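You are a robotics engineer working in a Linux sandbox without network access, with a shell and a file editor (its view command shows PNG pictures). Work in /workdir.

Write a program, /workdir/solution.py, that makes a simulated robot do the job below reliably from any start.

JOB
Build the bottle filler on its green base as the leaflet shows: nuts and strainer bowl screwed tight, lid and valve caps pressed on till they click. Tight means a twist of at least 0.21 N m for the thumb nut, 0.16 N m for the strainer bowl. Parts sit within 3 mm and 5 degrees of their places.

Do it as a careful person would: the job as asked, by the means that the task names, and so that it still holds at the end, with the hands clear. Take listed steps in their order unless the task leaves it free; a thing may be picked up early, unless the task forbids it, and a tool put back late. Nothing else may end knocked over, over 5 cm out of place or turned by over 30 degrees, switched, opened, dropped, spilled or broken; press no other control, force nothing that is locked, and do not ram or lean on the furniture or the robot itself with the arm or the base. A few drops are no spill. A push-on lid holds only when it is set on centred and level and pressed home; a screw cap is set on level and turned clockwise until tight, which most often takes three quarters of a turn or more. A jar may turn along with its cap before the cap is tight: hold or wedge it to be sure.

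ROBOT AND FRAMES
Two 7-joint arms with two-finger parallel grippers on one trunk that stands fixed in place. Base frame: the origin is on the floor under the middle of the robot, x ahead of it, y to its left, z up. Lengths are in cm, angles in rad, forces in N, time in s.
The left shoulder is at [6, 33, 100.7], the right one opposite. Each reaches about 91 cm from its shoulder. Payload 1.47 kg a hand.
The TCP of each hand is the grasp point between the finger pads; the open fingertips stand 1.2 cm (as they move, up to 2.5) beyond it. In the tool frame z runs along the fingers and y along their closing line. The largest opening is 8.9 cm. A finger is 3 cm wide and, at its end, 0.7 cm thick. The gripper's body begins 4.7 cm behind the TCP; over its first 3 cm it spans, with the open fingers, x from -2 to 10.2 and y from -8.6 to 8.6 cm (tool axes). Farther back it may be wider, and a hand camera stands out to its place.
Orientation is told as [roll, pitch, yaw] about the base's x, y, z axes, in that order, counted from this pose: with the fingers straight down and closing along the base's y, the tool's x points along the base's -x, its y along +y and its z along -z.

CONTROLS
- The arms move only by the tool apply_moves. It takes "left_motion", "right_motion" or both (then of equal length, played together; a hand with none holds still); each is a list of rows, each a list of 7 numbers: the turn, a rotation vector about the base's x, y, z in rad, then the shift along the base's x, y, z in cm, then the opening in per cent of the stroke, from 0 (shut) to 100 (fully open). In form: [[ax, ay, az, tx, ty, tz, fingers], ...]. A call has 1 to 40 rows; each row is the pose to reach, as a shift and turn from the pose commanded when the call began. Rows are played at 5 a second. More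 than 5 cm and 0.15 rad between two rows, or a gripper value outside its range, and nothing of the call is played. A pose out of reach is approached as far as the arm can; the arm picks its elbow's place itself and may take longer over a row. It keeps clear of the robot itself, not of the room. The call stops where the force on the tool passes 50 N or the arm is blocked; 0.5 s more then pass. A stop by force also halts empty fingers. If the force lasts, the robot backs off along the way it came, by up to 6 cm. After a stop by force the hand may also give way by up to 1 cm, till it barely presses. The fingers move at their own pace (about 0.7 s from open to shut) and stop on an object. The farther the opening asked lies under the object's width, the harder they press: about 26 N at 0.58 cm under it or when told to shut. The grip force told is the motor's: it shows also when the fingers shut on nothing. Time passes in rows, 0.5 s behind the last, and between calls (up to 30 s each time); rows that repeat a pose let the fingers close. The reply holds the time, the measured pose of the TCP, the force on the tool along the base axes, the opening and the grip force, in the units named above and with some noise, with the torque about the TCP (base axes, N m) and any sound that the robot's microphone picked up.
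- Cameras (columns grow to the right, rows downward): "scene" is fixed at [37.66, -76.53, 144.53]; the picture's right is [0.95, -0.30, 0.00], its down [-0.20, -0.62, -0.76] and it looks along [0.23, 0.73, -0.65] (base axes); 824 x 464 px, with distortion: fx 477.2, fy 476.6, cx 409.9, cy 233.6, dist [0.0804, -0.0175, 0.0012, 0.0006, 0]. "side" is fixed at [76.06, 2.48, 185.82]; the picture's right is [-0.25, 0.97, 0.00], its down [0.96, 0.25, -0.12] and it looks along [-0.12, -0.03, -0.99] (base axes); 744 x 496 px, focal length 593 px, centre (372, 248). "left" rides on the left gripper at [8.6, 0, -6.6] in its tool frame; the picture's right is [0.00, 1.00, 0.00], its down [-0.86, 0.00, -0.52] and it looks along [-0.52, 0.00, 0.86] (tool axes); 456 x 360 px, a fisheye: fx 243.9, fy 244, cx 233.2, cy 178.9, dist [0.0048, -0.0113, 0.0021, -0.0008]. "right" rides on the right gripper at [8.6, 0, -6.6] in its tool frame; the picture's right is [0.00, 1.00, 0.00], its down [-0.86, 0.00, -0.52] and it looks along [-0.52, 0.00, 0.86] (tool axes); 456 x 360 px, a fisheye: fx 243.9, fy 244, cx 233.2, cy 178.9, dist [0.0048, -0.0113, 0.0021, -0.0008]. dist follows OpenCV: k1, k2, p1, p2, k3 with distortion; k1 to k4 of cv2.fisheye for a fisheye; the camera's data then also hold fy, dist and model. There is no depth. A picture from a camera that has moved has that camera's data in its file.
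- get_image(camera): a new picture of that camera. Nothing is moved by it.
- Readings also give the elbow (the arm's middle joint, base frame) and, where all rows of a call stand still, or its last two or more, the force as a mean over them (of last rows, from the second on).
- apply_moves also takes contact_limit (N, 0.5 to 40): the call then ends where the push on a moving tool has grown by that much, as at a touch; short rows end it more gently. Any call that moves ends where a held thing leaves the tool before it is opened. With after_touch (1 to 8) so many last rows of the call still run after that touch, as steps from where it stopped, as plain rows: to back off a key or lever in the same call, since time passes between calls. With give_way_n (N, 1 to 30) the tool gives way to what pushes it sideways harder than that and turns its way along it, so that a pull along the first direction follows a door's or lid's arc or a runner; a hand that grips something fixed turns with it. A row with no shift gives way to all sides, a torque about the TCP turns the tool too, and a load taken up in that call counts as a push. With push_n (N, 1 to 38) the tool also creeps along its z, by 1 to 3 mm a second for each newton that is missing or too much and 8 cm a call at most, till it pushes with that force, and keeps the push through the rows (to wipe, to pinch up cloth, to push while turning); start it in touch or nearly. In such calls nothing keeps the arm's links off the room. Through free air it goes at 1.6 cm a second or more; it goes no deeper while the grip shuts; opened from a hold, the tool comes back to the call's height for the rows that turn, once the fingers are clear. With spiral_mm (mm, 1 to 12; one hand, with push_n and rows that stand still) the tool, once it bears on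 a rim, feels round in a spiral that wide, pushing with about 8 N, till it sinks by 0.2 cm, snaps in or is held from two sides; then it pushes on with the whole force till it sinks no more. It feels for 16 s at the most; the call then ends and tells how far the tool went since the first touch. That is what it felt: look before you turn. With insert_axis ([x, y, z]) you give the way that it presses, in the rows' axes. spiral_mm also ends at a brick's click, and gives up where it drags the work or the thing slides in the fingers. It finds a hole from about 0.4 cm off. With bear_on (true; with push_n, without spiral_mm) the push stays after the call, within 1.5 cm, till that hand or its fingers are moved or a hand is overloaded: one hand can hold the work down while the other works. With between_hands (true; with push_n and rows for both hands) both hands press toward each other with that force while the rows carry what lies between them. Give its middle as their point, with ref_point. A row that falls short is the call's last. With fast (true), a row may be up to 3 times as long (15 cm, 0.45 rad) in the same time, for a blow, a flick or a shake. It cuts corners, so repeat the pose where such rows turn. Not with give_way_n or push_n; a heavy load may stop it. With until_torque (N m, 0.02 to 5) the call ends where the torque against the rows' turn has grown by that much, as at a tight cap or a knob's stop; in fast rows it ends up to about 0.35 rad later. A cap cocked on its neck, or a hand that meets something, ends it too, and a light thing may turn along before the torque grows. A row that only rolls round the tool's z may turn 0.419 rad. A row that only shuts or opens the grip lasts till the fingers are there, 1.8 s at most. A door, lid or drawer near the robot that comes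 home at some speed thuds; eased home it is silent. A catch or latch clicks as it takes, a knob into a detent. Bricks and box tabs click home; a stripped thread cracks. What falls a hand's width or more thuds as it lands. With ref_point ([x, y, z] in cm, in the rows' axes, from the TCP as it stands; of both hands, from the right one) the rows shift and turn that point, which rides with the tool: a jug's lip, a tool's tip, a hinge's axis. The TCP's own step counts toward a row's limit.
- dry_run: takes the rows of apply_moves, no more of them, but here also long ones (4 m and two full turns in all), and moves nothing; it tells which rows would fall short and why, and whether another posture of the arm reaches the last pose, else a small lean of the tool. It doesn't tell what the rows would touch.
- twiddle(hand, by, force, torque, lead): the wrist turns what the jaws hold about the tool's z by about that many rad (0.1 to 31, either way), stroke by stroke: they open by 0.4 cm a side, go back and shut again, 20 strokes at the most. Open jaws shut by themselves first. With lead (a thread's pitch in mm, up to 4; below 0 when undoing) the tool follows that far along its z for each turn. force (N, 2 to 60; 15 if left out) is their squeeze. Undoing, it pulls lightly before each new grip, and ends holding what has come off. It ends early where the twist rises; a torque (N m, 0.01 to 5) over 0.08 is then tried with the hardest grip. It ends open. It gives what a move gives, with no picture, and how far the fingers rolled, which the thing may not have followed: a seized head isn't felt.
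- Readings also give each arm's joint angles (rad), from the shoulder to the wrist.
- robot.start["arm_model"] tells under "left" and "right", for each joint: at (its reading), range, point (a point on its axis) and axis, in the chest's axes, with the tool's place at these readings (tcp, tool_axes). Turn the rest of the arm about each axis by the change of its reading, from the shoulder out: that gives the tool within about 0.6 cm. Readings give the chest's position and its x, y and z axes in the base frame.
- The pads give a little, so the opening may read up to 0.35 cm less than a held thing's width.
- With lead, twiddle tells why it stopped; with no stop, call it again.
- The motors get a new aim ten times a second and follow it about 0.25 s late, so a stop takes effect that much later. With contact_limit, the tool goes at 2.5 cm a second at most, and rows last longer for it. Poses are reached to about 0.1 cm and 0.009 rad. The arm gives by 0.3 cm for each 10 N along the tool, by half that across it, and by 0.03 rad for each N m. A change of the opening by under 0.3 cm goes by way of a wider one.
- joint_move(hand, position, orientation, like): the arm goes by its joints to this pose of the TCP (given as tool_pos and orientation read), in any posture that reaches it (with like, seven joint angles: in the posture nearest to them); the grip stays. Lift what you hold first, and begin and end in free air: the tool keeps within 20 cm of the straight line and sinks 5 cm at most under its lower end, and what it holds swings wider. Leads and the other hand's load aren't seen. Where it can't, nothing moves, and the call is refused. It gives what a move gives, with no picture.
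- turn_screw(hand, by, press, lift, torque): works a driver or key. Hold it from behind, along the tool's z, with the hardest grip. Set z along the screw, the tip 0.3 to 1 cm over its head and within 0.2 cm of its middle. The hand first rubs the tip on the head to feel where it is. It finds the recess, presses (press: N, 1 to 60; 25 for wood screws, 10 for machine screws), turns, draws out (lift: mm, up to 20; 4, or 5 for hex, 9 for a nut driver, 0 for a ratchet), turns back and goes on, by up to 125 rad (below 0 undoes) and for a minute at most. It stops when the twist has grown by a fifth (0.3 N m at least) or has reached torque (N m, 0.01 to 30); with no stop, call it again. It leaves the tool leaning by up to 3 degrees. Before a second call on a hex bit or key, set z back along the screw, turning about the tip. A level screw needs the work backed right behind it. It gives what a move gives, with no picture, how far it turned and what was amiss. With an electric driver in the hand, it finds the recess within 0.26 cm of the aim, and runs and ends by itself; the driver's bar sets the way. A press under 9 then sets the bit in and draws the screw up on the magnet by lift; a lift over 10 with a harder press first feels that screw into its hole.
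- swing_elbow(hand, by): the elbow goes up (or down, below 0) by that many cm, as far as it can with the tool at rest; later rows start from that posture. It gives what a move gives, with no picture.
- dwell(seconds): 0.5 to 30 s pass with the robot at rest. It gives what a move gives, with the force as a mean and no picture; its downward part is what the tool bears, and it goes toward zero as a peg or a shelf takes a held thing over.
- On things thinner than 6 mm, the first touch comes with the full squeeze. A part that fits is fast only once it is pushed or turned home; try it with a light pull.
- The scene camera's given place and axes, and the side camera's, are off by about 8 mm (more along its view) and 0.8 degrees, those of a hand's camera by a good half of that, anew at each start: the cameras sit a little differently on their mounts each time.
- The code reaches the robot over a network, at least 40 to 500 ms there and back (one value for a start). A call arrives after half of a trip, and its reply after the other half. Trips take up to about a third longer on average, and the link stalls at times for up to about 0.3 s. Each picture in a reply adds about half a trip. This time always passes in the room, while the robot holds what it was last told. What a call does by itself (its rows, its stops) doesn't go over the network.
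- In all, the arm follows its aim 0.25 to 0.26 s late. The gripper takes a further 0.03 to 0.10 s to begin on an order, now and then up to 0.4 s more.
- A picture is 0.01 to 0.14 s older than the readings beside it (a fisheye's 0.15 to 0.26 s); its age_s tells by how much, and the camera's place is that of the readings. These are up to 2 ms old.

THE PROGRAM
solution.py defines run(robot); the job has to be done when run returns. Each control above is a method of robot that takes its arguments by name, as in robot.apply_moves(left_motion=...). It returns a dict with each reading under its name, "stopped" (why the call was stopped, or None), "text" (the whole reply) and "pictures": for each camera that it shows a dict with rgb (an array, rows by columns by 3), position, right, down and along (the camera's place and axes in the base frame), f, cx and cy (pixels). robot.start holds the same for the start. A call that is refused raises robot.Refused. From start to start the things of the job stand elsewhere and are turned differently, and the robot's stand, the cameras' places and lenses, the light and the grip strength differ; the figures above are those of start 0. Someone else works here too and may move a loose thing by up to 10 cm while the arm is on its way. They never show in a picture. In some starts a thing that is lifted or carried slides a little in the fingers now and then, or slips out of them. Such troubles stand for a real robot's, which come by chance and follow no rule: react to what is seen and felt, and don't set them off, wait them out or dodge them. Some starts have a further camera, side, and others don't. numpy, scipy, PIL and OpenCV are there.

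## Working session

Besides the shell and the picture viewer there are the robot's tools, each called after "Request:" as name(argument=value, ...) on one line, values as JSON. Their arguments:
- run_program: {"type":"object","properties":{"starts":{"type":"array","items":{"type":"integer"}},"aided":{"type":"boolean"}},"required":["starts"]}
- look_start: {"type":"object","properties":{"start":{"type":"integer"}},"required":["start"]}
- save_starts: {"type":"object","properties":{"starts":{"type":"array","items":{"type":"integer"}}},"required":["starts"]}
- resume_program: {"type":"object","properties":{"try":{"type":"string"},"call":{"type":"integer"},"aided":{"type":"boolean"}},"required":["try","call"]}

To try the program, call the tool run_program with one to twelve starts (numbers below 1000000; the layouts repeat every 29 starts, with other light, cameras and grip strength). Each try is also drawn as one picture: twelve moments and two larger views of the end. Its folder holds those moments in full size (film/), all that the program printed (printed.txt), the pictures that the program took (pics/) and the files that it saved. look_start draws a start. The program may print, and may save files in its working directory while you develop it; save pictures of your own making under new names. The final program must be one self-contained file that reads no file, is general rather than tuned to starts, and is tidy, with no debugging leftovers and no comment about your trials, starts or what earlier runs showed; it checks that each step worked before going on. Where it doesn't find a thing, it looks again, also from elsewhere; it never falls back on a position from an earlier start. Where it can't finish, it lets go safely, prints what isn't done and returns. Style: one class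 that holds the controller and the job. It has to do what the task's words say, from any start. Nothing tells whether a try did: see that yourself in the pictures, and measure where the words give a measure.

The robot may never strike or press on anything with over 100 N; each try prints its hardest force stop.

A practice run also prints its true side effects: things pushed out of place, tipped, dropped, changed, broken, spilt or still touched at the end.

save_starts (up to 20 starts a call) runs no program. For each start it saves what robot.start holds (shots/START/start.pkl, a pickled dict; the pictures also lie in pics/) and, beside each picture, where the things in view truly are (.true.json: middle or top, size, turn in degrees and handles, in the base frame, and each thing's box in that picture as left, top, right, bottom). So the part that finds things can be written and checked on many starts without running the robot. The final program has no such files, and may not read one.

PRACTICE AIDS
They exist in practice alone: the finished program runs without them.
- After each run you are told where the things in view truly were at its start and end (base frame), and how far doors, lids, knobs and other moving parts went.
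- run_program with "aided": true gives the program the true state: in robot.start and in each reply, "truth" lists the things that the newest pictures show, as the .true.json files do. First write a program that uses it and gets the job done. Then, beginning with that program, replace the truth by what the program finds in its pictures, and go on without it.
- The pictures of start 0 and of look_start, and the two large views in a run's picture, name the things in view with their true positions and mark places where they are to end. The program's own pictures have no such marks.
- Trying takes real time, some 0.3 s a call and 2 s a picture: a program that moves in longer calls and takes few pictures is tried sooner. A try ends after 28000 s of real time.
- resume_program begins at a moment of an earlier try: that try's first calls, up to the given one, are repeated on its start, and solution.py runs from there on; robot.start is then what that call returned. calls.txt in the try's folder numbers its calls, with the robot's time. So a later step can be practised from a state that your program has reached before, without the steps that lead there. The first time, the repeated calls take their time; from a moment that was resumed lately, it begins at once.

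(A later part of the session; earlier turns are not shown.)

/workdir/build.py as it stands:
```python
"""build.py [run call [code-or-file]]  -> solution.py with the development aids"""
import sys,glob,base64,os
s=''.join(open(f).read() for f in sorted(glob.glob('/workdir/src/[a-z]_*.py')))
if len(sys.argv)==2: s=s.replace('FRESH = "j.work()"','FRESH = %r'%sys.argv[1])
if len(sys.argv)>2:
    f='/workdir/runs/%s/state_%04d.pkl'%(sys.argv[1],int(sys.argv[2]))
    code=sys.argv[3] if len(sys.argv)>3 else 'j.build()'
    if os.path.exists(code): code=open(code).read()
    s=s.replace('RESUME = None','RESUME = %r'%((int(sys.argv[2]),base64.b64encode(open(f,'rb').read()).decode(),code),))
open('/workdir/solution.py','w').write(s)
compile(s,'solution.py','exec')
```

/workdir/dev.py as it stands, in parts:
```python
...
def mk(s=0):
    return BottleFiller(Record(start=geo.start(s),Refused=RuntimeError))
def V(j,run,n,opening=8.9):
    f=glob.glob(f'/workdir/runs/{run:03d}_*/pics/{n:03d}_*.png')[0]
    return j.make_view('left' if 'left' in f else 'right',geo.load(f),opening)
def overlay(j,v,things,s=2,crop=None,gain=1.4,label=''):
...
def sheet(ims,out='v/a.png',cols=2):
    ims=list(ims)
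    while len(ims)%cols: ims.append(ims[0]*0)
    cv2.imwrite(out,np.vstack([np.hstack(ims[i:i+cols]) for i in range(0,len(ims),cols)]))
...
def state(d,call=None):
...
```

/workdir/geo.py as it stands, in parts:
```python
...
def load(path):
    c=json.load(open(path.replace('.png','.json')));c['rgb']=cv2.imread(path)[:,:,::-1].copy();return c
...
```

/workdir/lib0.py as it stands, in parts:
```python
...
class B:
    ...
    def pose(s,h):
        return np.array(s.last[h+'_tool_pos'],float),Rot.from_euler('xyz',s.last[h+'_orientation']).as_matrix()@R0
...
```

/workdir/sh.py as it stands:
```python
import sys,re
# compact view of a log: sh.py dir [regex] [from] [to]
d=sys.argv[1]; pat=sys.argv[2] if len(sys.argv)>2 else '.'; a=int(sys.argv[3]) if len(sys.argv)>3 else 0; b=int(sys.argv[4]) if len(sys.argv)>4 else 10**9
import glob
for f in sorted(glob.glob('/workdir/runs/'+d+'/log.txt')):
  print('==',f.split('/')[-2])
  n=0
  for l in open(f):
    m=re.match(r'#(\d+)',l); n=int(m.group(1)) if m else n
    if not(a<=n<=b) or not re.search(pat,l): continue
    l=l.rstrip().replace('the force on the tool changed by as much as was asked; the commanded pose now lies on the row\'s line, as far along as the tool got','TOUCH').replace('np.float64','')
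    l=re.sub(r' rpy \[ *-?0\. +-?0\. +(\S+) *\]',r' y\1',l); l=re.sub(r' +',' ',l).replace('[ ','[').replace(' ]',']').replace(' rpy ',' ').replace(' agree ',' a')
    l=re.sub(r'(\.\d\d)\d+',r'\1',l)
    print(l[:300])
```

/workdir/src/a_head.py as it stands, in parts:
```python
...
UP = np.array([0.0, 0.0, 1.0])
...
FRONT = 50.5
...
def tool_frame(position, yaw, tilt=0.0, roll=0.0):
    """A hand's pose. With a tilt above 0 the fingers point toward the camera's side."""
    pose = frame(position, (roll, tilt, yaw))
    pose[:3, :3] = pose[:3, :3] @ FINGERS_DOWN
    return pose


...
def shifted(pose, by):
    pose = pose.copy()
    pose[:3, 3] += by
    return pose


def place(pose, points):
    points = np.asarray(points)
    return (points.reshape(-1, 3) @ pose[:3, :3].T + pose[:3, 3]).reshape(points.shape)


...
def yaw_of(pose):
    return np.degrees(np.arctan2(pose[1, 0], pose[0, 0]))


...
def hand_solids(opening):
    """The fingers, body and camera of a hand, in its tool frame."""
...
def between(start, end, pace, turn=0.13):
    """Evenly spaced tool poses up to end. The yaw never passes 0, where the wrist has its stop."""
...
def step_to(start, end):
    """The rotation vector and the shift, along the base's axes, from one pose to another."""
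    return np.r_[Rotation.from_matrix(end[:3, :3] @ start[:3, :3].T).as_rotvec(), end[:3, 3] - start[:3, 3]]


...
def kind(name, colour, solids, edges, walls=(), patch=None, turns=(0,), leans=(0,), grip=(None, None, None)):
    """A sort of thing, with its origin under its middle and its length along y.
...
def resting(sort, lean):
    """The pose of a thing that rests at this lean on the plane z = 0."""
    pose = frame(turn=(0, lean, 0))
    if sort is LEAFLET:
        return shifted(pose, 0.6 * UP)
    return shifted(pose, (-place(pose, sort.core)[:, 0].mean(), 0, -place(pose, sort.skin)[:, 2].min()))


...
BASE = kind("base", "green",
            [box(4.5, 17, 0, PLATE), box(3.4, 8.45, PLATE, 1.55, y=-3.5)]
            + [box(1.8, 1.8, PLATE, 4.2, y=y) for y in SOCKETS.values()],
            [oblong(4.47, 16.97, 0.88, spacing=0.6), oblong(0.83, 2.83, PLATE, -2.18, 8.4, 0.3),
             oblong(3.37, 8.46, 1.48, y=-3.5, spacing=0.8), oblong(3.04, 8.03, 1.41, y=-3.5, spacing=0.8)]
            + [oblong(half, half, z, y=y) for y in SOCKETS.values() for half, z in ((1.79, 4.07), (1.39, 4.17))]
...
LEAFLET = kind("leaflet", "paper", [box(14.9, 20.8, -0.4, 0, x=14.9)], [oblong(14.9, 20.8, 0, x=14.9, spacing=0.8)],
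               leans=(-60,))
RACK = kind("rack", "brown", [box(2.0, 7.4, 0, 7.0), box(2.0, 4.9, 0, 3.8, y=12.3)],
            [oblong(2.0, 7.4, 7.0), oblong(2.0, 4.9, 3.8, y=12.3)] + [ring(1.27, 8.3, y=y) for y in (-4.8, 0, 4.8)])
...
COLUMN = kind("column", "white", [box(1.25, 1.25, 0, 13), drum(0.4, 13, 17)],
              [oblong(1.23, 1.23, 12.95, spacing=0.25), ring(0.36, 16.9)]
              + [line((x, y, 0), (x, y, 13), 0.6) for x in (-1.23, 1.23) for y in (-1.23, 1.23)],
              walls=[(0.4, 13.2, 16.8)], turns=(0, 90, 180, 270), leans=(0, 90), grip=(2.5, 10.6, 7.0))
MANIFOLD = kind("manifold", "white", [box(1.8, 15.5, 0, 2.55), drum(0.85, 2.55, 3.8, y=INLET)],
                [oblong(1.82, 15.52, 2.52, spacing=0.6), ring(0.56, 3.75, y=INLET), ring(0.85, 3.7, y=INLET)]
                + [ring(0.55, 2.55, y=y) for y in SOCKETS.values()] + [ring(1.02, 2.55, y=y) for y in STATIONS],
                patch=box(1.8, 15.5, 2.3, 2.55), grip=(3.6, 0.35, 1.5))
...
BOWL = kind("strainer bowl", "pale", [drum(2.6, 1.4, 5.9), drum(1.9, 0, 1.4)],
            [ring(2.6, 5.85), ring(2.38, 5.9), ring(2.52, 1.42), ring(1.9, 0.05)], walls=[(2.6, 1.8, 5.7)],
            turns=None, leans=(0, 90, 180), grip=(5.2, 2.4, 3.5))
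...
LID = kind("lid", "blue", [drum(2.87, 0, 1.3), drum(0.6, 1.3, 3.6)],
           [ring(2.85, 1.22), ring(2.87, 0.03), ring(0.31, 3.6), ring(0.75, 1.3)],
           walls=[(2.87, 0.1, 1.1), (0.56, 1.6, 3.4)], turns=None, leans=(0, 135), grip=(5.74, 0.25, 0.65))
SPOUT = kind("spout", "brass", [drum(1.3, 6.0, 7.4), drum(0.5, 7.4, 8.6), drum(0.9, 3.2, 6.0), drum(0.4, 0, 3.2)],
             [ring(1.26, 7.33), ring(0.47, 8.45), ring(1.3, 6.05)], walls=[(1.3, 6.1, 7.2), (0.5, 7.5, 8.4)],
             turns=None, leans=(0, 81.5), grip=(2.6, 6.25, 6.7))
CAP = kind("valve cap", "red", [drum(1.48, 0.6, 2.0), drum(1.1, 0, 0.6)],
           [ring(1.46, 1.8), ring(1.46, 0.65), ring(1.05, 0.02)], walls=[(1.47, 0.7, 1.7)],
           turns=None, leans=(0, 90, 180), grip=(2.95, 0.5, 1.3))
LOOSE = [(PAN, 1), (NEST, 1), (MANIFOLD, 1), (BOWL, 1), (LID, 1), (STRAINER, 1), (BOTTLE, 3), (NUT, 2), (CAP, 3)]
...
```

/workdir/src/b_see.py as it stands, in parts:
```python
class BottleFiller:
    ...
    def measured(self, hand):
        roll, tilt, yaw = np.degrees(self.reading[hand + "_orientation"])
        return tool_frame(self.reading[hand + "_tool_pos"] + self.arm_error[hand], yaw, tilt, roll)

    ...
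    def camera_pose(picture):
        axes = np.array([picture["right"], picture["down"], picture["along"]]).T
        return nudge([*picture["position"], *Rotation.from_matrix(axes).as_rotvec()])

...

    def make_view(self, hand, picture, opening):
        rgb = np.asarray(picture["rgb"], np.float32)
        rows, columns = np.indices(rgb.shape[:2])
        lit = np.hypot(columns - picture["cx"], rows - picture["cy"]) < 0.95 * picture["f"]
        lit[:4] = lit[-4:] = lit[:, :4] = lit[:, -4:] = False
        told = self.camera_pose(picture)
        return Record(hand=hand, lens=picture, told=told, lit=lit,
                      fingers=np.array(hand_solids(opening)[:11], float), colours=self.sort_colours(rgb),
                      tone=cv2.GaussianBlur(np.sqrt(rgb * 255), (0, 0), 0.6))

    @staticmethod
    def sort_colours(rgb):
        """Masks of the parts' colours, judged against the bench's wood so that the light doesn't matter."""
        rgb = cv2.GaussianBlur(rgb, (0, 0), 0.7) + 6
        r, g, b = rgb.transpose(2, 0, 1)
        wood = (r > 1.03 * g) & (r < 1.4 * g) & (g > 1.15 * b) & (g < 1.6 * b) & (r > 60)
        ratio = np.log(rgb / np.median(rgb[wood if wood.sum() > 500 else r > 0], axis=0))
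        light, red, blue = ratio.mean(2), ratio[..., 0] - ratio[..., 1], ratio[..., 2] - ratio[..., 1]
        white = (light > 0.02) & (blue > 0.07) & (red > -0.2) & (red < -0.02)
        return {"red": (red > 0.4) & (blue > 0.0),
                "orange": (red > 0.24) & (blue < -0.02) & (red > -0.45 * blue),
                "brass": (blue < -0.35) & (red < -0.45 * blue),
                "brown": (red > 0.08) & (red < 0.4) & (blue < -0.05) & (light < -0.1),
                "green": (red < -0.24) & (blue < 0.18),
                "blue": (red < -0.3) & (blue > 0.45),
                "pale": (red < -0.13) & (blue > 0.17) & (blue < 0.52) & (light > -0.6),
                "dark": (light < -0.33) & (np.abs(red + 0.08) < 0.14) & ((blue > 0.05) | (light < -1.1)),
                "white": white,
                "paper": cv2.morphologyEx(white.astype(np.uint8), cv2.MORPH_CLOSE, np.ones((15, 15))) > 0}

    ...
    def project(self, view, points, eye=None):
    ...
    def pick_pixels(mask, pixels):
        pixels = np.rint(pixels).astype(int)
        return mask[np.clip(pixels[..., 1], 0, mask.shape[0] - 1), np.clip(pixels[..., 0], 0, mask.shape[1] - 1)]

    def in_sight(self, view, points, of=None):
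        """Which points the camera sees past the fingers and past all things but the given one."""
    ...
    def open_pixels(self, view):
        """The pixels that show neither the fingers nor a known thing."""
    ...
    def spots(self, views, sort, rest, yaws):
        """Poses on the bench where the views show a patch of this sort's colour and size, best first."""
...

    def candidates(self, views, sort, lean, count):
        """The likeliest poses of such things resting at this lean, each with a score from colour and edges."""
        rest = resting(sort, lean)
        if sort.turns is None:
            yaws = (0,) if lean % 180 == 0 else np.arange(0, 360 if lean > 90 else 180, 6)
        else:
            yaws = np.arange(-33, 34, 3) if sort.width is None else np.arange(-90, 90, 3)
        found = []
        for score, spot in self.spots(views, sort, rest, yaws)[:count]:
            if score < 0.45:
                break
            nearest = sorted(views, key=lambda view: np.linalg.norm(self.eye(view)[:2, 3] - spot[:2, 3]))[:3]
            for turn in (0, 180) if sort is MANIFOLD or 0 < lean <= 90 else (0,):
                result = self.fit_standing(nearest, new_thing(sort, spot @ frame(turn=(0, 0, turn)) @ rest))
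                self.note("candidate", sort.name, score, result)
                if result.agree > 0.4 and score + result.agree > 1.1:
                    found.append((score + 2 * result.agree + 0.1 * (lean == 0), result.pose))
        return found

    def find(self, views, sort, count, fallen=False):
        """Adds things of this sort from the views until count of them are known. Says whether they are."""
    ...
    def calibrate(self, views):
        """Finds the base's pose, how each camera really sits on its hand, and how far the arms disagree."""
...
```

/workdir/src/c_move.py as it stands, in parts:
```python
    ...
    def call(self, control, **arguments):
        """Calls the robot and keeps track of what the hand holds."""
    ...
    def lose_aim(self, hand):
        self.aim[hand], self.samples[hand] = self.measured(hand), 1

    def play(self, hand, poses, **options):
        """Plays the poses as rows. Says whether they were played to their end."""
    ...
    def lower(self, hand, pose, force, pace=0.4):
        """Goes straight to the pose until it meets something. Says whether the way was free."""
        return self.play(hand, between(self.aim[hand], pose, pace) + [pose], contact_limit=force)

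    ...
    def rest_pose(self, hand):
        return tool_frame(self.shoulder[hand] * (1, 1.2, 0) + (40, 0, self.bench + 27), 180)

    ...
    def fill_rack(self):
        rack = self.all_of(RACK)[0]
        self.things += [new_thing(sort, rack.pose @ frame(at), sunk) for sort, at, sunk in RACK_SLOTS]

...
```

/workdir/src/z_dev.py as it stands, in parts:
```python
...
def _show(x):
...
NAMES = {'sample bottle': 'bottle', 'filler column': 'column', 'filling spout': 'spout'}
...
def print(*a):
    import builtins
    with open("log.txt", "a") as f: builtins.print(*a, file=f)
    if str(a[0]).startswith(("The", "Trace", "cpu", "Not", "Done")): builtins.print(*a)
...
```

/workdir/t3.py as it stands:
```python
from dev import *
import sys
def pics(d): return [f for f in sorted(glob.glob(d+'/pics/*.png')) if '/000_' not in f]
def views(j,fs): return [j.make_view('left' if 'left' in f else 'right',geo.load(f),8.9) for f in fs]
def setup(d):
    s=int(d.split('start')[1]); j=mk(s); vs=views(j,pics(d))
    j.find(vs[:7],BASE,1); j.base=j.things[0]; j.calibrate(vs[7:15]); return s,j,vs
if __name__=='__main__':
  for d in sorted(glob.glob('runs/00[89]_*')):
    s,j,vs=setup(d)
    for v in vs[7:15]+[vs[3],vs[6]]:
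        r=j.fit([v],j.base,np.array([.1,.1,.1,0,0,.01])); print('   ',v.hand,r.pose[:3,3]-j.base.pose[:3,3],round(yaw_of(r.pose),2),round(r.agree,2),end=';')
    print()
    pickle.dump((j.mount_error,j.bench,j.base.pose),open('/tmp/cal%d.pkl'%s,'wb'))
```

```bash
cd /workdir; export OMP_NUM_THREADS=1 OPENBLAS_NUM_THREADS=1; cat geo.py | head -40; cat t4.py; ls shots | tr '\n' ' '; cat > w1.py <<'E'
from dev import *
import os
for d in sorted(glob.glob('runs/013*')+glob.glob('runs/009*')+glob.glob('runs/010*')):
    fs=[f for f in sorted(glob.glob(d+'/pics/*.png')) if '/000_' not in f][:7]
    j=mk(0); out=[]
    for f in fs[0:1]+fs[2:3]+fs[5:7]:
        p=geo.load(f); v=j.make_view('left' if 'left' in f else 'right',p,8.9)
        g=np.mgrid[52:90:1.,-50:50:1.,74:74.5].reshape(3,-1).T
        px=j.project(v,g); ok=j.in_sight(v,g)
        c=j.pick_pixels(p['rgb'],px[ok]).astype(float)+6
        m=np.median(c,0); out.append('%3d %3d %3d rg %.2f gb %.2f'%(*m,m[0]/m[1],m[1]/m[2]))
    print(d[5:].ljust(12),' | '.join(out))
E
python3 w1.py
```

```text
import numpy as np, cv2, pickle, json
def rays(cam, uv):
    uv=np.asarray(uv,float).reshape(-1,1,2)
    K=np.array([[cam['f'],0,cam['cx']],[0,cam.get('fy',cam['f']),cam['cy']],[0,0,1]])
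    if cam.get('model')=='fisheye':
        n=cv2.fisheye.undistortPoints(uv,K,np.array(cam['dist'],float))
    else:
        n=cv2.undistortPoints(uv,K,np.array(cam.get('dist',[0,0,0,0,0]),float))
    n=n.reshape(-1,2)
    d=n[:,:1]*np.array(cam['right'])+n[:,1:]*np.array(cam['down'])+np.array(cam['along'])
    return d/np.linalg.norm(d,axis=1,keepdims=True)
def proj(cam,P):
    P=np.asarray(P,float); sh=P.shape[:-1]
    Q=(P.reshape(-1,3)-np.array(cam['position']))@np.array([cam['right'],cam['down'],cam['along']]).T
    if cam.get('model')=='fisheye':
        r=np.hypot(Q[:,0],Q[:,1])+1e-9; th=np.arctan2(r,Q[:,2]); k=cam['dist']
        td=th*(1+k[0]*th**2+k[1]*th**4+k[2]*th**6+k[3]*th**8)
        x,y=Q[:,0]/r*td,Q[:,1]/r*td
    else:
        k=cam.get('dist',[0,0,0,0,0]); a,b=Q[:,0]/Q[:,2],Q[:,1]/Q[:,2]; r2=a*a+b*b
        g=1+k[0]*r2+k[1]*r2**2+k[4]*r2**3
        x=a*g+2*k[2]*a*b+k[3]*(r2+2*a*a); y=b*g+k[2]*(r2+2*b*b)+2*k[3]*a*b
    return np.stack([cam['f']*x+cam['cx'],cam.get('fy',cam['f'])*y+cam['cy']],-1).reshape(*sh,2)
def tri(obs):
    A=np.zeros((3,3));b=np.zeros(3)
    for cam,uv in obs:
        d=rays(cam,uv)[0];M=np.eye(3)-np.outer(d,d);A+=M;b+=M@np.array(cam['position'])
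    return np.linalg.solve(A,b)
def onz(cam,uv,z):
    d=rays(cam,uv);p=np.array(cam['position']);return p+d*((z-p[2])/d[:,2:])
def start(s): return pickle.load(open(f'/workdir/shots/{s}/start.pkl','rb'))
def load(path):
    c=json.load(open(path.replace('.png','.json')));c['rgb']=cv2.imread(path)[:,:,::-1].copy();return c
def ortho(cam,x0,x1,y0,y1,z,res):
    X,Y=np.meshgrid(np.arange(x1,x0,-res),np.arange(y1,y0,-res),indexing='ij')
    uv=proj(cam,np.stack([X,Y,np.full_like(X,z)],-1)).astype(np.float32)
    return cv2.remap(cam['rgb'],uv[...,0],uv[...,1],cv2.INTER_CUBIC)
def grid(cam,x0,x1,y0,y1,z,res=0.025,gain=1.5):
    im=np.clip(ortho(cam,x0,x1,y0,y1,z,res)[:,:,::-1]*float(gain),0,255).astype(np.uint8).copy()
    for x in range(int(np.ceil(x0)),int(x1)+1):
from t3 import *
from multiprocessing import Pool
NAMES={'sample bottle':'bottle','filler column':'column','filling spout':'spout'}
def truth(s):
    out={}
    for f in glob.glob(f'shots/{s}/pics/*.true.json'):
        for t in json.load(open(f))['things']: out[(NAMES.get(t['name'],t['name']),*t['centre'][:2])]=t['yaw']+90
    return out
def one(a):
    d,sw=a
    s=int(d.split('start')[1]); j=mk(s); vs=views(j,pics(d))
    j.mount_error,j.bench,bp=pickle.load(open('/tmp/cal%d.pkl'%s,'rb'))
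    j.base=Record(kind=BASE,pose=bp,missed=False,built=True); j.things=[j.base]
    ov=vs[:7] if sw==0 else vs[15:]
    T=truth(s); t=time.time(); msg=f'start {s} sweep {sw}:'
    for k,n in [(LEAFLET,1),(RACK,1)]+LOOSE:
        if not j.find(ov,k,n): msg+=' MISSING '+k.name
        if k is RACK: j.things+=[Record(kind=sort, pose=j.things[-1].pose @ frame(at), missed=False, built=False,score=(1,1)) for sort, at in RACK_SLOTS]
    for x in j.things[1:]:
        e=[(np.hypot(x.pose[0,3]-k[1],x.pose[1,3]-k[2]),y) for k,y in T.items() if k[0]==x.kind.name]
        if x.kind in (COLUMN,SPOUT) or (x.kind in (LID,CAP,BOWL,RACK) and sum(x.score)>1.5): continue
        if e and min(e)[0]<0.35 and sum(x.score)>1.35 and (x.kind.turns is None or abs(yaw_of(x.pose)-min(e)[1])<1.5): continue
        msg+=f' | {x.kind.name} {x.pose[:2,3]} {yaw_of(x.pose):.0f} s{x.score[0]:.2f},{x.score[1]:.2f}'+(f' e{min(e)[0]:.2f}' if e else '')
    cv2.imwrite(f'/tmp/ov{s}_{sw}.png',np.hstack([overlay(j,ov[i],j.things,s=1) for i in (1,2,3,5)]))
    return msg+f' t{time.time()-t:.0f}'
if __name__=='__main__':
    with Pool(2) as p:
        for m in p.imap(one,[(d,sw) for d in sorted(glob.glob('runs/00[89]_*')) for sw in (0,1)][:int(sys.argv[1])]): print(m)
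0 1 10 11 12 13 14 15 16 17 18 19 2 20 21 22 23 24 25 26 27 28 3 4 5 6 7 8 9 009_start0   164 144 114 rg 1.14 gb 1.26 | 151 132 107 rg 1.14 gb 1.23 | 148 130 102 rg 1.14 gb 1.27 | 142 123  99 rg 1.15 gb 1.24
009_start12  143 130 106 rg 1.10 gb 1.23 | 124 112  94 rg 1.11 gb 1.19 | 141 128 103 rg 1.10 gb 1.24 | 136 122 101 rg 1.11 gb 1.21
009_start19  140 125 104 rg 1.12 gb 1.20 | 148 133 113 rg 1.11 gb 1.18 | 146 131 109 rg 1.11 gb 1.20 | 140 124 108 rg 1.13 gb 1.15
009_start20  148 123  93 rg 1.20 gb 1.32 | 148 125  97 rg 1.18 gb 1.29 | 141 123  94 rg 1.15 gb 1.31 | 141 120  95 rg 1.18 gb 1.26
009_start22  137 117  92 rg 1.17 gb 1.27 | 135 115  93 rg 1.17 gb 1.24 | 149 133 105 rg 1.12 gb 1.27 | 146 126 104 rg 1.16 gb 1.21
009_start3   172 146 117 rg 1.18 gb 1.25 | 168 144 118 rg 1.17 gb 1.22 | 155 137 112 rg 1.13 gb 1.22 | 141 123 102 rg 1.15 gb 1.21
009_start6   176 154 125 rg 1.14 gb 1.23 | 171 151 126 rg 1.13 gb 1.20 | 174 153 123 rg 1.14 gb 1.24 | 170 148 122 rg 1.15 gb 1.21
009_start9   120 109  87 rg 1.10 gb 1.25 | 141 130 107 rg 1.08 gb 1.21 | 147 133 107 rg 1.11 gb 1.24 | 135 122 100 rg 1.11 gb 1.22
010_start1   150 130 100 rg 1.15 gb 1.30 | 145 127 101 rg 1.14 gb 1.26 | 146 128  99 rg 1.14 gb 1.29 | 126 111  89 rg 1.14 gb 1.25
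013_start0   164 143 113 rg 1.15 gb 1.27 | 151 132 107 rg 1.14 gb 1.23 | 164 144 113 rg 1.14 gb 1.27 | 143 123 100 rg 1.16 gb 1.23
013_start2   145 128  98 rg 1.13 gb 1.31 | 157 141 111 rg 1.11 gb 1.27 | 148 131 101 rg 1.13 gb 1.30 | 144 128 101 rg 1.12 gb 1.27
013_start3   171 146 116 rg 1.17 gb 1.26 | 169 145 118 rg 1.17 gb 1.23 | 149 132 107 rg 1.13 gb 1.23 | 141 122 103 rg 1.16 gb 1.18
013_start4   142 125  95 rg 1.14 gb 1.32 | 133 118  91 rg 1.13 gb 1.30 | 136 120  92 rg 1.13 gb 1.30 | 130 114  89 rg 1.14 gb 1.28
013_start5   148 130 104 rg 1.14 gb 1.25 | 136 122 100 rg 1.11 gb 1.22 | 149 130  99 rg 1.15 gb 1.31 | 141 121  98 rg 1.17 gb 1.23
013_start6   176 154 124 rg 1.14 gb 1.24 | 171 152 126 rg 1.12 gb 1.21 | 169 148 119 rg 1.14 gb 1.24 | 170 148 122 rg 1.15 gb 1.21
013_start7   180 154 117 rg 1.17 gb 1.32 | 187 160 123 rg 1.17 gb 1.30 | 173 178 152 rg 0.97 gb 1.17 | 150 155 136 rg 0.97 gb 1.14
013_start8   165 142 109 rg 1.16 gb 1.30 | 164 144 114 rg 1.14 gb 1.26 | 184 173 140 rg 1.06 gb 1.24 | 165 155 129 rg 1.06 gb 1.20
```

View /workdir/start0/pics/000_scene.png

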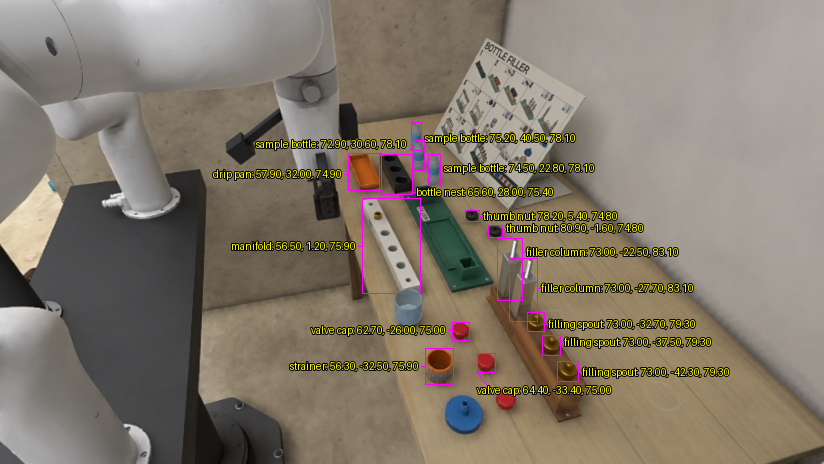

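```bash
cd /workdir; export OMP_NUM_THREADS=1 OPENBLAS_NUM_THREADS=1; python3 - <<'E'
import re
p='src/b_see.py'; s=open(p).read()
a=s.index('    def make_view'); b=s.index('        light, red, blue = ratio')
s=s[:a]+'''    def make_view(self, hand, picture, opening):
        rgb = np.asarray(picture["rgb"], np.float32)
        rows, columns = np.indices(rgb.shape[:2])
        u, v = (columns - picture["cx"]) / picture["f"], (rows - picture["cy"]) / picture["f"]
        angle = np.hypot(u, v)
        lit = angle < 0.95
        lit[:4] = lit[-4:] = lit[:, :4] = lit[:, -4:] = False
        view = Record(hand=hand, lens=picture, told=self.camera_pose(picture), lit=lit,
                      fingers=np.array(hand_solids(opening)[:11], float),
                      tone=cv2.GaussianBlur(np.sqrt(rgb * 255), (0, 0), 0.6))
        rays = np.stack([u, v, np.cos(angle) / np.sinc(angle / np.pi)], -1) @ view.told[:3, :3].T
        ground = view.told[:3, 3] + rays * (self.bench - view.told[2, 3]) / np.minimum(rays[..., 2:], -0.01)
        wood = (np.abs(ground[..., :2] - (FRONT + 18, 0)) < (17, 54)).all(2) & self.open_pixels(view)
        view.colours = self.sort_colours(rgb, wood if wood.sum() > 300 else lit)
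        return view

    @staticmethod
    def sort_colours(rgb, wood):
        """Masks of the parts' colours, judged against the bench's wood so that the light doesn't matter."""
        ratio = np.log(cv2.GaussianBlur(rgb, (0, 0), 0.7) + 6)
        tint = ratio - ratio.mean(2, keepdims=True)
        odd = np.linalg.norm(tint[wood] - np.median(tint[wood], axis=0), axis=1)
        ratio -= np.median(ratio[wood][odd <= np.median(odd)], axis=0)
'''+s[b:]
open(p,'w').write(s)
E
cat > f1.py <<'E'
"""finder test on the survey pictures of runs"""
from ev import *
def stat(s):
    out={}
    for f in glob.glob(f'/workdir/shots/{s%29}/pics/*.true.json'):
        for t in json.load(open(f))['things']: out[(NAMES.get(t['name'],t['name']),*t['centre'][:2])]=t['yaw']+90
    return out
def one(d):
    import os
    s=int(d.split('start')[1]); j=mk(s%29); t=time.time()
    st=geo.load(d+'/pics/000_left.png')
    fs=[f for f in sorted(glob.glob(d+'/pics/*.png')) if '/000_' not in f][:15]
    vs=[j.make_view('left' if 'left' in f else 'right',geo.load(f),8.9) for f in fs[:7]]
    msg=d.split('/')[-1]+':'
    if not (j.find(vs,BASE,1) and j.find(vs,RACK,1)): return msg+' NO BASE/RACK'
    j.base=j.things[0]; j.fill_rack()
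    c='/tmp/cal2_%s.pkl'%d.split('/')[-1]
    if not os.path.exists(c):
        if len(fs)==15: j.calibrate(vs+[j.make_view('left' if 'left' in f else 'right',geo.load(f),8.9) for f in fs[7:]])
        pickle.dump((j.mount_error,j.arm_error,j.base.pose,j.bench),open(c,'wb'))
    j.mount_error,j.arm_error,j.base.pose,j.bench=pickle.load(open(c,'rb'))
    j.things=[j.base]; T=stat(s); sc={}
    def note(*a):
        if a[0]=='candidate': sc[a[3].pose.tobytes()]=(a[2],a[3].agree); 
        if a[0]=='candidate' and a[1] in os.environ.get('K','').split(','): print(a[1],round(a[2],2),_show(a[3]))
    j.note=note
    for k,n in [(LEAFLET,1),(RACK,1)]+LOOSE:
        if not j.find(vs,k,n): msg+=' MISSING '+k.name
        if k is RACK: j.fill_rack()
    for x in j.things[1:]:
        e=[(np.hypot(x.pose[0,3]-k[1],x.pose[1,3]-k[2]),y) for k,y in T.items() if k[0]==x.kind.name]
        q=sc.get(x.pose.tobytes())
        if x.kind is LEAFLET: msg+=f' L{x.pose[:2,3].round(0)} {yaw_of(x.pose):.0f} s{q[0]:.2f},{q[1]:.2f}'; continue
        if x.kind in (COLUMN,SPOUT) or (x.kind in (LID,CAP,BOWL,RACK) and sum(q)>1.5): continue
        if e and min(e)[0]<0.35 and sum(q)>1.35 and (x.kind.turns is None or abs(yaw_of(x.pose)-min(e)[1])<1.5): continue
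        msg+=f' | {x.kind.name} {x.pose[:2,3]} {yaw_of(x.pose):.0f} s{q[0]:.2f},{q[1]:.2f}'+(f' e{min(e)[0]:.2f}' if e else '')
    cv2.imwrite(f'/tmp/ov_{d.split("/")[-1]}.png',np.vstack([np.hstack([overlay(j,vs[i],j.things,s=1) for i in r]) for r in ((1,2,3),(4,5,6))]))
    return msg+f' t{time.time()-t:.0f}'
import dev; _show=dev._show
if __name__=='__main__':
    with Pool(2) as p:
        for m in p.imap(one,[d for a in sys.argv[1:] for d in sorted(glob.glob('/workdir/runs/'+a))]): print(m)
E
python3 f1.py '013*' '009*' '010*' 2>&1 | grep -v calibration
```

```text
013_start0: L[85. 26.] 6 s1.00,0.89 | rack [ 72.98 -37.31] -1 s0.85,0.61 t18
013_start2: L[87. 32.] -2 s1.00,0.92 | rack [ 73.07 -37.47] -0 s0.75,0.75 t17
013_start3: L[82. 35.] -0 s0.99,0.94 t17
013_start4: L[88. 27.] -0 s1.00,0.90 t17
013_start5: L[78. 35.] 0 s0.98,0.93 | rack [ 73.04 -37.3 ] -1 s0.82,0.67 t19
013_start6: L[86. 27.] 7 s1.00,0.89 t18
013_start7: L[85. 27.] 0 s0.99,0.89 t17
013_start8: MISSING lid L[83. 35.] 6 s0.97,0.94 | rack [ 73.03 -37.48] -0 s0.76,0.71 | strainer [ 57.36 -32.99] 0 s0.61,0.74 e0.11 t18
009_start0: L[85. 26.] 6 s1.00,0.88 | rack [ 72.95 -37.35] -1 s0.86,0.61 t18
009_start12: L[85. 32.] 1 s0.99,0.90 t17
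009_start19: L[86. 26.] 4 s1.00,0.89 t16
009_start20: L[83. 28.] 0 s1.00,0.89 t17
009_start22: L[84. 36.] 4 s0.99,0.96 | rack [ 72.9  -37.35] 0 s0.84,0.63 t18
009_start3: L[82. 35.] -0 s1.00,0.97 t18
009_start6: L[86. 27.] 7 s1.00,0.89 t22
009_start9: L[88. 34.] -1 s1.00,0.92 t20
010_start1: L[87. 25.] -5 s0.97,0.91 t22
```

```bash
cd /workdir; export OMP_NUM_THREADS=1 OPENBLAS_NUM_THREADS=1; cat > w2.py <<'E'
from dev import *
COL={'red':(0,0,255),'orange':(0,140,255),'brass':(0,220,220),'brown':(30,70,120),'green':(0,200,0),'blue':(255,0,0),'pale':(255,220,120),'dark':(120,0,120),'white':(255,255,255)}
def masks(v):
    im=np.full(v.lit.shape+(3,),60,np.uint8)
    for k,c in COL.items(): im[v.colours[k]&v.lit]=c
    return np.vstack([v.lens['rgb'][:,:,::-1],im])
if __name__=='__main__':
    ims=[]
    for a in sys.argv[1:]:
        d,i=a.split(':'); j=mk(0)
        f=[f for f in sorted(glob.glob('runs/'+d+'/pics/*.png')) if '/000_' not in f][int(i)]
        ims.append(masks(j.make_view('left' if 'left' in f else 'right',geo.load(f),8.9)))
    sheet(ims,cols=len(ims))
E
python3 w2.py 013_start8:4 013_start6:3 013_start7:5; K=lid,manifold python3 f1.py 013_start8 013_start6
```

```text
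manifold 0.99 [[58.59  2.25 73.98] rpy [0.  0.  0.5] agree 0.95 n 676]
manifold 0.99 [[58.59  2.28 73.98] rpy [   0.     0.  -179.5] agree 0.59 n 685]
manifold 0.76 [[58.48 13.26 73.98] rpy [0.  0.  0.6] agree 0.57 n 719]
manifold 0.76 [[58.5  13.15 73.98] rpy [   0.     0.  -179.6] agree 0.50 n 714]
manifold 0.97 [[59.23 -0.87 74.  ] rpy [0.  0.  3.8] agree 0.94 n 645]
manifold 0.97 [[59.24 -0.86 74.  ] rpy [   0.     0.  -176.1] agree 0.58 n 659]
manifold 0.81 [[58.86  4.64 74.  ] rpy [0.  0.  3.8] agree 0.70 n 650]
manifold 0.81 [[58.6   8.68 74.  ] rpy [   0.     0.  -176.2] agree 0.51 n 646]
lid 0.96 [[ 63.55 -46.6   74.  ] rpy [0. 0. 0.] agree 0.94 n 523]
013_start8: MISSING lid L[83. 35.] 6 s0.97,0.93 | rack [ 73.03 -37.48] -0 s0.76,0.71 | strainer [ 57.36 -32.99] 0 s0.61,0.74 e0.11 t19
013_start6: L[86. 27.] 7 s1.00,0.89 t19
```

View /workdir/v/a.png

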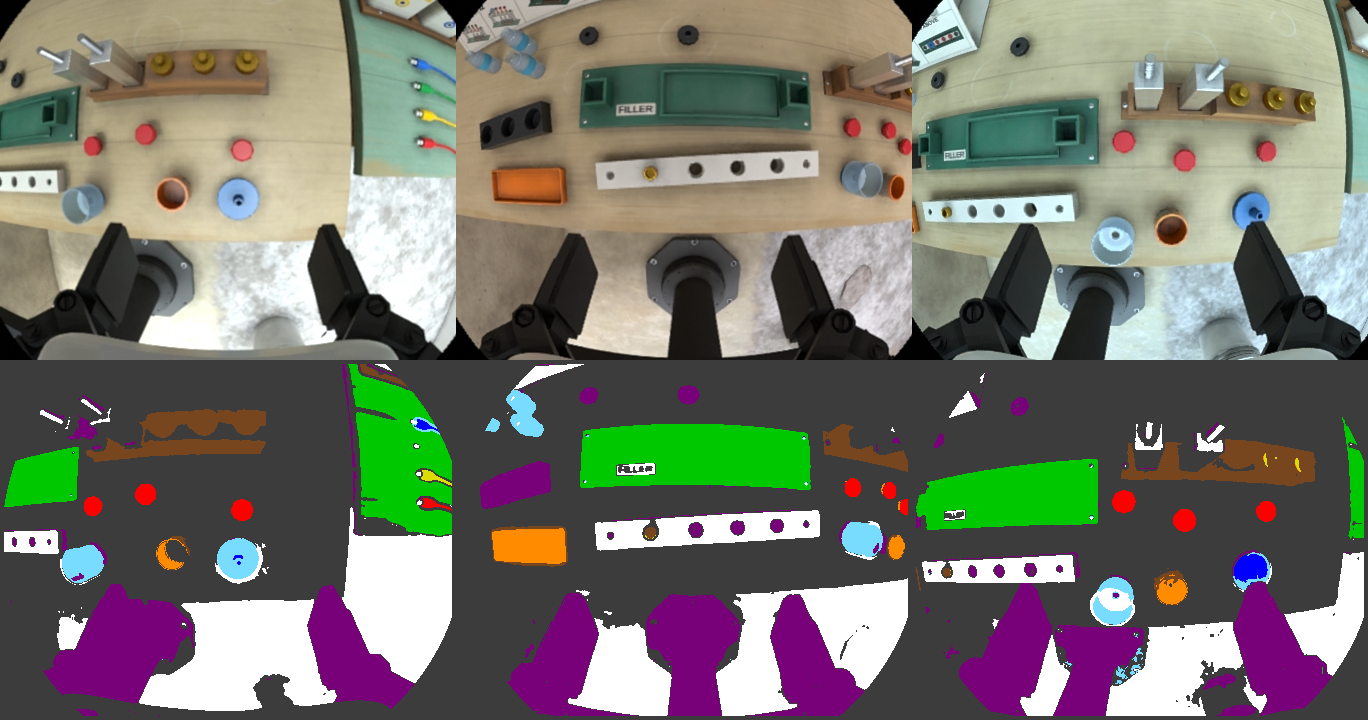

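```bash
cd /workdir; export OMP_NUM_THREADS=1 OPENBLAS_NUM_THREADS=1; cat > w3.py <<'E'
from dev import *
import dev
d='runs/013_start6'; j=state(d,51)
for t in j.things: print(t.kind.name,dev._show(t.pose))
fs=[f for f in sorted(glob.glob(d+'/pics/*.png')) if '/000_' not in f][:7]
j.things=j.things[:10]
j.things=[t for t in j.things if t.kind is not MANIFOLD]
vs=[j.make_view('left' if 'left' in f else 'right',geo.load(f),8.9) for f in fs]
j.note=lambda *a: print(a[1],round(a[2],2),dev._show(a[3]))
print([(round(s,2),p[:2,3],yaw_of(p)) for s,p in j.spots(vs,MANIFOLD,resting(MANIFOLD,0),np.arange(-90,90,3))])
for i in range(4): j.candidates(vs,MANIFOLD,0,1)
E
python3 w3.py; python3 sh.py 013_start6 . 0 60
```

```text
base [69.53  1.05 74.  ] rpy [0. 0. 0.]
leaflet [85.84 27.03 74.6 ] rpy [  0.  -60.    6.5]
rack [ 72.96 -37.41  74.  ] rpy [ 0.   0.  -0.8]
column [ 73.1  -27.61  74.6 ] rpy [ 0.   0.  -0.8]
column [ 73.17 -22.41  74.6 ] rpy [ 0.   0.  -0.8]
spout [ 72.89 -42.21  75.  ] rpy [ 0.   0.  -0.8]
spout [ 72.96 -37.41  75.  ] rpy [ 0.   0.  -0.8]
spout [ 73.03 -32.61  75.  ] rpy [ 0.   0.  -0.8]
drip pan [56.65 28.67 74.  ] rpy [0.  0.  0.5]
bottle nest [66.17 31.1  74.  ] rpy [0.  0.  7.5]
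manifold [58.46 10.17 74.  ] rpy [0.  0.  3.5]
strainer bowl [ 58.23 -23.98  74.  ] rpy [0. 0. 0.]
lid [ 63.32 -46.52  74.  ] rpy [0. 0. 0.]
strainer [ 56.76 -33.    74.  ] rpy [0. 0. 0.]
bottle [78.75 38.22 74.  ] rpy [0. 0. 0.]
bottle [75.48 26.96 74.  ] rpy [0. 0. 0.]
bottle [80.16 29.32 74.  ] rpy [0. 0. 0.]
thumb nut [78.52  2.25 74.  ] rpy [0. 0. 0.]
thumb nut [79.73 17.56 74.  ] rpy [0. 0. 0.]
valve cap [ 66.1  -23.67  74.  ] rpy [0. 0. 0.]
valve cap [ 63.93 -37.77  74.  ] rpy [0. 0. 0.]
valve cap [ 66.48 -32.86  74.  ] rpy [0. 0. 0.]
[(np.float64(0.97), array([59.16, -0.96]), np.float64(3.0000000000000004)), (np.float64(0.81), array([58.54,  7.1 ]), np.float64(3.0000000000000004)), (np.float64(0.65), array([ 59.78, -10.26]), np.float64(3.0000000000000004)), (np.float64(0.38), array([ 48.62, -39.81]), np.float64(0.0)), (np.float64(0.34), array([48. , -8.4]), np.float64(75.0)), (np.float64(0.22), array([ 49.24, -49.32]), np.float64(21.0))]
manifold 0.97 [[59.23 -0.87 74.  ] rpy [0.  0.  3.8] agree 0.93 n 645]
manifold 0.97 [[59.33 -2.35 74.  ] rpy [   0.     0.  -176.1] agree 0.73 n 646]
manifold 0.97 [[59.23 -0.87 74.  ] rpy [0.  0.  3.8] agree 0.93 n 645]
manifold 0.97 [[59.24 -0.86 74.  ] rpy [   0.     0.  -176.1] agree 0.58 n 661]
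manifold 0.97 [[59.23 -0.87 74.  ] rpy [0.  0.  3.8] agree 0.93 n 645]
manifold 0.97 [[59.24 -0.87 74.  ] rpy [   0.     0.  -176.1] agree 0.58 n 659]
manifold 0.97 [[59.23 -0.87 74.  ] rpy [0.  0.  3.8] agree 0.94 n 645]
manifold 0.97 [[59.33 -2.35 74.  ] rpy [   0.     0.  -176.1] agree 0.73 n 646]
== 013_start6
#51 78s calibration [69.53 1.06 74. -0.41 0.32 -0.5 0.32 -0.01 -0. 0.01 -0.52 -0.17 -1.03 -0. -0.01 0.01] 0.27
#51 78s plan left drip pan [56.65 28.67 74.] y0.5 {T[-0.25 -0.07 -0.] y1 t0} [-0. 0.17 3.33] ytr [90. 15. 0.] 0.00 7.62
#55 102s is there drip pan [56.65 28.67 74.] y0.5 {T[-0.25 -0.07 -0.] y1 t0} [[56.49 28.51 74.] y0.3 a0.84 n 136] [(1.0)]
#55 102s pick left drip pan [56.49 28.51 74.] y0.3 {T[-0.09 0.09 -0.] y1 t0} [56.65 28.84 80.35] ytr [90.5 15. -0.]
#60 108s gripped 5.60 drip pan [56.59 28.51 74.01] [-0. -0.2 0.4] {T[-0.09 0.09 -0.01] y1 t0} [[56.61 28.48 74.01] [-0. -0.2 0.1] a0.75 n 115] [[56.6 28.49 74.06] [-0.2 -0.2 0.4] a0.71 n 115]
```

```bash
cd /workdir; export OMP_NUM_THREADS=1 OPENBLAS_NUM_THREADS=1; cat > w4.py <<'E'
"""colour statistics per kind over survey views"""
from dev import *
from multiprocessing import Pool
import dev
def one(d):
    j=state(d,51); out={}
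    fs=[f for f in sorted(glob.glob(d+'/pics/*.png')) if '/000_' not in f][:15]
    keep={}
    def sc(rgb,wood):
        ratio = np.log(cv2.GaussianBlur(rgb, (0, 0), 0.7) + 6)
        tint = ratio - ratio.mean(2, keepdims=True)
        odd = np.linalg.norm(tint[wood] - np.median(tint[wood], axis=0), axis=1)
        ratio -= np.median(ratio[wood][odd <= np.median(odd)], axis=0)
        keep['wood']=wood
        return np.dstack([ratio.mean(2), ratio[..., 0] - ratio[..., 1], ratio[..., 2] - ratio[..., 1]])
    j.sort_colours=sc
    for f in fs:
        v=j.make_view('left' if 'left' in f else 'right',geo.load(f),8.9)
        out.setdefault('wood',[]).extend(v.colours[keep['wood']][::300])
        for t in j.things:
            if t.kind is MANIFOLD and 'start6' in d: continue
            c=place(t.pose,t.kind.core); sh=j.in_sight(v,c,t)
            if sh.mean()>.5: out.setdefault(t.kind.name,[]).append(np.median(j.pick_pixels(v.colours,j.project(v,c[sh])),0))
    return out
if __name__=='__main__':
    with Pool(2) as p: R=p.map(one,[d for d in sorted(glob.glob('runs/013*')+glob.glob('runs/010*')) if 'start7' not in d])
    for k in R[0]:
        a=np.array(sum((r.get(k,[]) for r in R),[])); q=np.percentile(a,[1,10,50,90,99],axis=0)
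        print(k.ljust(14),len(a),'light',q[:,0],'red',q[:,1],'blue',q[:,2])
E
python3 w4.py
```

```text
wood           18486 light [-0.7  -0.21 -0.01  0.13  0.25] red [-0.04 -0.02 -0.    0.01  0.05] blue [-0.04 -0.02  0.    0.03  0.08]
base           120 light [-0.73 -0.65 -0.51 -0.38 -0.22] red [-0.59 -0.55 -0.48 -0.38 -0.3 ] blue [0.04 0.05 0.08 0.12 0.14]
drip pan       50 light [-1.16 -1.06 -0.8  -0.52 -0.44] red [0.39 0.46 0.5  0.55 0.57] blue [-0.73 -0.65 -0.53 -0.37 -0.3 ]
bottle nest    55 light [-1.2  -1.07 -0.96 -0.81 -0.66] red [-0.11 -0.09 -0.07 -0.05 -0.04] blue [0.12 0.13 0.16 0.2  0.21]
manifold       103 light [0.3  0.34 0.41 0.5  0.53] red [-0.12 -0.11 -0.1  -0.09 -0.08] blue [0.17 0.18 0.19 0.2  0.21]
bottle         161 light [-0.32 -0.25 -0.17 -0.08 -0.03] red [-0.35 -0.26 -0.2  -0.18 -0.15] blue [0.22 0.24 0.27 0.29 0.35]
thumb nut      215 light [-1.13 -1.06 -0.98 -0.82 -0.64] red [-0.11 -0.1  -0.08 -0.05 -0.03] blue [0.07 0.12 0.17 0.2  0.22]
column         74 light [-0.49 -0.45 -0.3  -0.1   0.05] red [-0.09 -0.06 -0.01  0.04  0.08] blue [-0.01  0.    0.05  0.16  0.21]
strainer       42 light [-0.56 -0.46 -0.36 -0.05  0.05] red [0.2  0.25 0.38 0.45 0.48] blue [-0.46 -0.39 -0.21 -0.04  0.03]
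valve cap      149 light [-0.77 -0.59 -0.46 -0.3  -0.08] red [0.53 0.73 0.9  1.05 1.09] blue [0.1  0.14 0.2  0.24 0.26]
strainer bowl  47 light [-0.23 -0.19 -0.12 -0.03  0.02] red [-0.29 -0.25 -0.21 -0.18 -0.17] blue [0.23 0.24 0.27 0.31 0.35]
rack           17 light [-0.58 -0.5  -0.46 -0.37 -0.35] red [0.16 0.18 0.19 0.21 0.21] blue [-0.15 -0.14 -0.12 -0.09 -0.08]
spout          79 light [-1.03 -0.92 -0.78 -0.62 -0.37] red [0.06 0.13 0.19 0.22 0.25] blue [-0.93 -0.85 -0.78 -0.37 -0.22]
lid            32 light [-0.44 -0.37 -0.25 -0.04  0.15] red [-0.58 -0.54 -0.46 -0.34 -0.26] blue [0.43 0.48 0.54 0.58 0.6 ]
```

```bash
cd /workdir; export OMP_NUM_THREADS=1 OPENBLAS_NUM_THREADS=1; cat > x1.py <<'E'
h="left"
j.call("joint_move", hand=h, position=j.rest_pose(h)[:3, 3].tolist(), orientation=[0, 0, np.pi], like=[0, 0, 0, 1.7, 0, 1.7, 0]); j.lose_aim(h)
g=tool_frame((66,5,96),100,10)
j.play(h,between(j.aim[h],g,4)+[g])
def rep(s): print("The",s,step_to(g,j.measured(h))*(57,57,57,1,1,1))
rep("arrive")
for i in range(2): j.play(h,[g]*2); rep("still")
for d in [(.05,0,0),(.1,0,0),(.15,0,0),(.2,0,0),(.15,0,0),(.1,0,0),(0,0,0),(0,.05,0),(0,.1,0),(0,.2,0),(0,.1,0),(0,0,0)]:
    j.play(h,[shifted(g,d)]*2); rep(str(d))
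for k in range(2):
  for z in (-.5,-1,-1.5,-3,0):
    j.lower(h,shifted(g,z*UP),5,0.2) if z else j.play(h,between(j.aim[h],g,1.0)+[g]); rep("z %.1f"%z)
E
python3 build.py "$(cat x1.py)"
```

```text
(no output)
```

Request:
run_program(starts=[0])

```text
start 0: the program ran to its end; ended at 38 s after 26 calls; force stops 0; side effects: none; picture: runs/014_start0/film.png
truly, at the start (base frame, cm): drip pan middle [57.9, 32.0, 74.9], turned -90.0 degrees; bottle nest middle [65.6, 28.0, 75.4], turned -89.0 degrees; sample bottle middle [75.2, 40.5, 78.1], turned -56.0 degrees; sample bottle middle [72.9, 30.6, 78.1], turned -89.0 degrees; sample bottle middle [74.5, 22.8, 78.1], turned -90.0 degrees; filler column middle [73.0, -22.5, 83.1], turned -90.0 degrees; filler column middle [73.0, -27.7, 83.1], turned -90.0 degrees; manifold middle [56.5, 1.2, 75.9], turned -87.0 degrees; filling spout middle [73.0, -32.7, 79.3], turned -90.0 degrees; filling spout middle [73.0, -37.5, 79.3], turned -90.0 degrees; filling spout middle [73.0, -42.3, 79.3], turned -90.0 degrees; strainer middle [56.3, -32.5, 75.9], turned -75.0 degrees; thumb nut middle [80.9, -1.6, 74.8], turned -95.0 degrees; thumb nut middle [78.2, 5.4, 74.8], turned -98.0 degrees; valve cap middle [62.7, -26.0, 75.0], turned -90.0 degrees; valve cap middle [64.4, -33.4, 75.0], turned -93.0 degrees
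truly, at the end (base frame, cm): drip pan middle [57.9, 32.0, 74.9], turned -90.0 degrees; bottle nest middle [65.6, 28.0, 75.4], turned -89.0 degrees; sample bottle middle [75.2, 40.5, 78.1], turned -56.0 degrees; sample bottle middle [72.9, 30.6, 78.1], turned -89.0 degrees; sample bottle middle [74.5, 22.8, 78.1], turned -90.0 degrees; filler column middle [73.0, -22.5, 83.1], turned -90.0 degrees; filler column middle [73.0, -27.7, 83.1], turned -90.0 degrees; manifold middle [56.5, 1.2, 75.9], turned -87.0 degrees; filling spout middle [73.0, -32.7, 79.3], turned -90.0 degrees; filling spout middle [73.0, -37.5, 79.3], turned -90.0 degrees; filling spout middle [73.0, -42.3, 79.3], turned -90.0 degrees; strainer middle [56.3, -32.5, 75.9], turned -75.0 degrees; thumb nut middle [80.9, -1.6, 74.8], turned -95.0 degrees; thumb nut middle [78.2, 5.4, 74.8], turned -98.0 degrees; valve cap middle [62.7, -26.0, 75.0], turned -90.0 degrees; valve cap middle [64.4, -33.4, 75.0], turned -93.0 degrees
The arrive [ 0.11 -0.1  -0.17 -0.01  0.    0.01]
The still [ 0.11 -0.1  -0.17 -0.01  0.05  0.04]
The still [ 0.11 -0.1  -0.17 -0.01  0.05  0.04]
The (0.05, 0, 0) [ 0.11 -0.1  -0.17  0.02  0.02  0.05]
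The (0.1, 0, 0) [ 0.11 -0.1  -0.17  0.02  0.02  0.05]
The (0.15, 0, 0) [ 0.11 -0.1  -0.17  0.12 -0.02 -0.04]
The (0.2, 0, 0) [ 0.11 -0.1  -0.17  0.23 -0.05 -0.06]
The (0.15, 0, 0) [ 0.11 -0.1  -0.17  0.22 -0.05 -0.04]
The (0.1, 0, 0) [ 0.01 -0.23 -0.15  0.09 -0.01 -0.01]
The (0, 0, 0) [ 0.12 -0.21 -0.15 -0.02 -0.09 -0.02]
The (0, 0.05, 0) [ 0.11 -0.1  -0.17  0.02  0.03 -0.05]
The (0, 0.1, 0) [ 0.11 -0.1  -0.17  0.01  0.02 -0.05]
The (0, 0.2, 0) [ 0.11 -0.1  -0.17  0.05  0.11 -0.02]
The (0, 0.1, 0) [ 0.11 -0.1  -0.17  0.05  0.1  -0.02]
The (0, 0, 0) [ 0.11 -0.1  -0.17  0.   -0.04 -0.03]
The z -0.5 [ 0.11 -0.1  -0.17  0.04 -0.02 -0.62]
The z -1.0 [ 0.11 -0.1  -0.17  0.02 -0.02 -1.09]
The z -1.5 [ 0.11 -0.1  -0.17  0.01 -0.11 -1.53]
The z -3.0 [ 0.11 -0.1  -0.17  0.01 -0.07 -2.94]
The z 0.0 [ 0.11 -0.1  -0.17  0.02 -0.07 -0.13]
The z -0.5 [ 0.11 -0.1  -0.17  0.05 -0.05 -0.56]
The z -1.0 [ 0.11 -0.1  -0.17  0.03 -0.08 -1.02]
The z -1.5 [ 0.01 -0.23 -0.15 -0.03 -0.05 -1.55]
The z -3.0 [ 0.11 -0.1  -0.17  0.01 -0.09 -2.98]
The z 0.0 [ 0.11 -0.1  -0.17  0.11  0.   -0.08]
cpu 0.680495113 sim 38.0 calls 26
```

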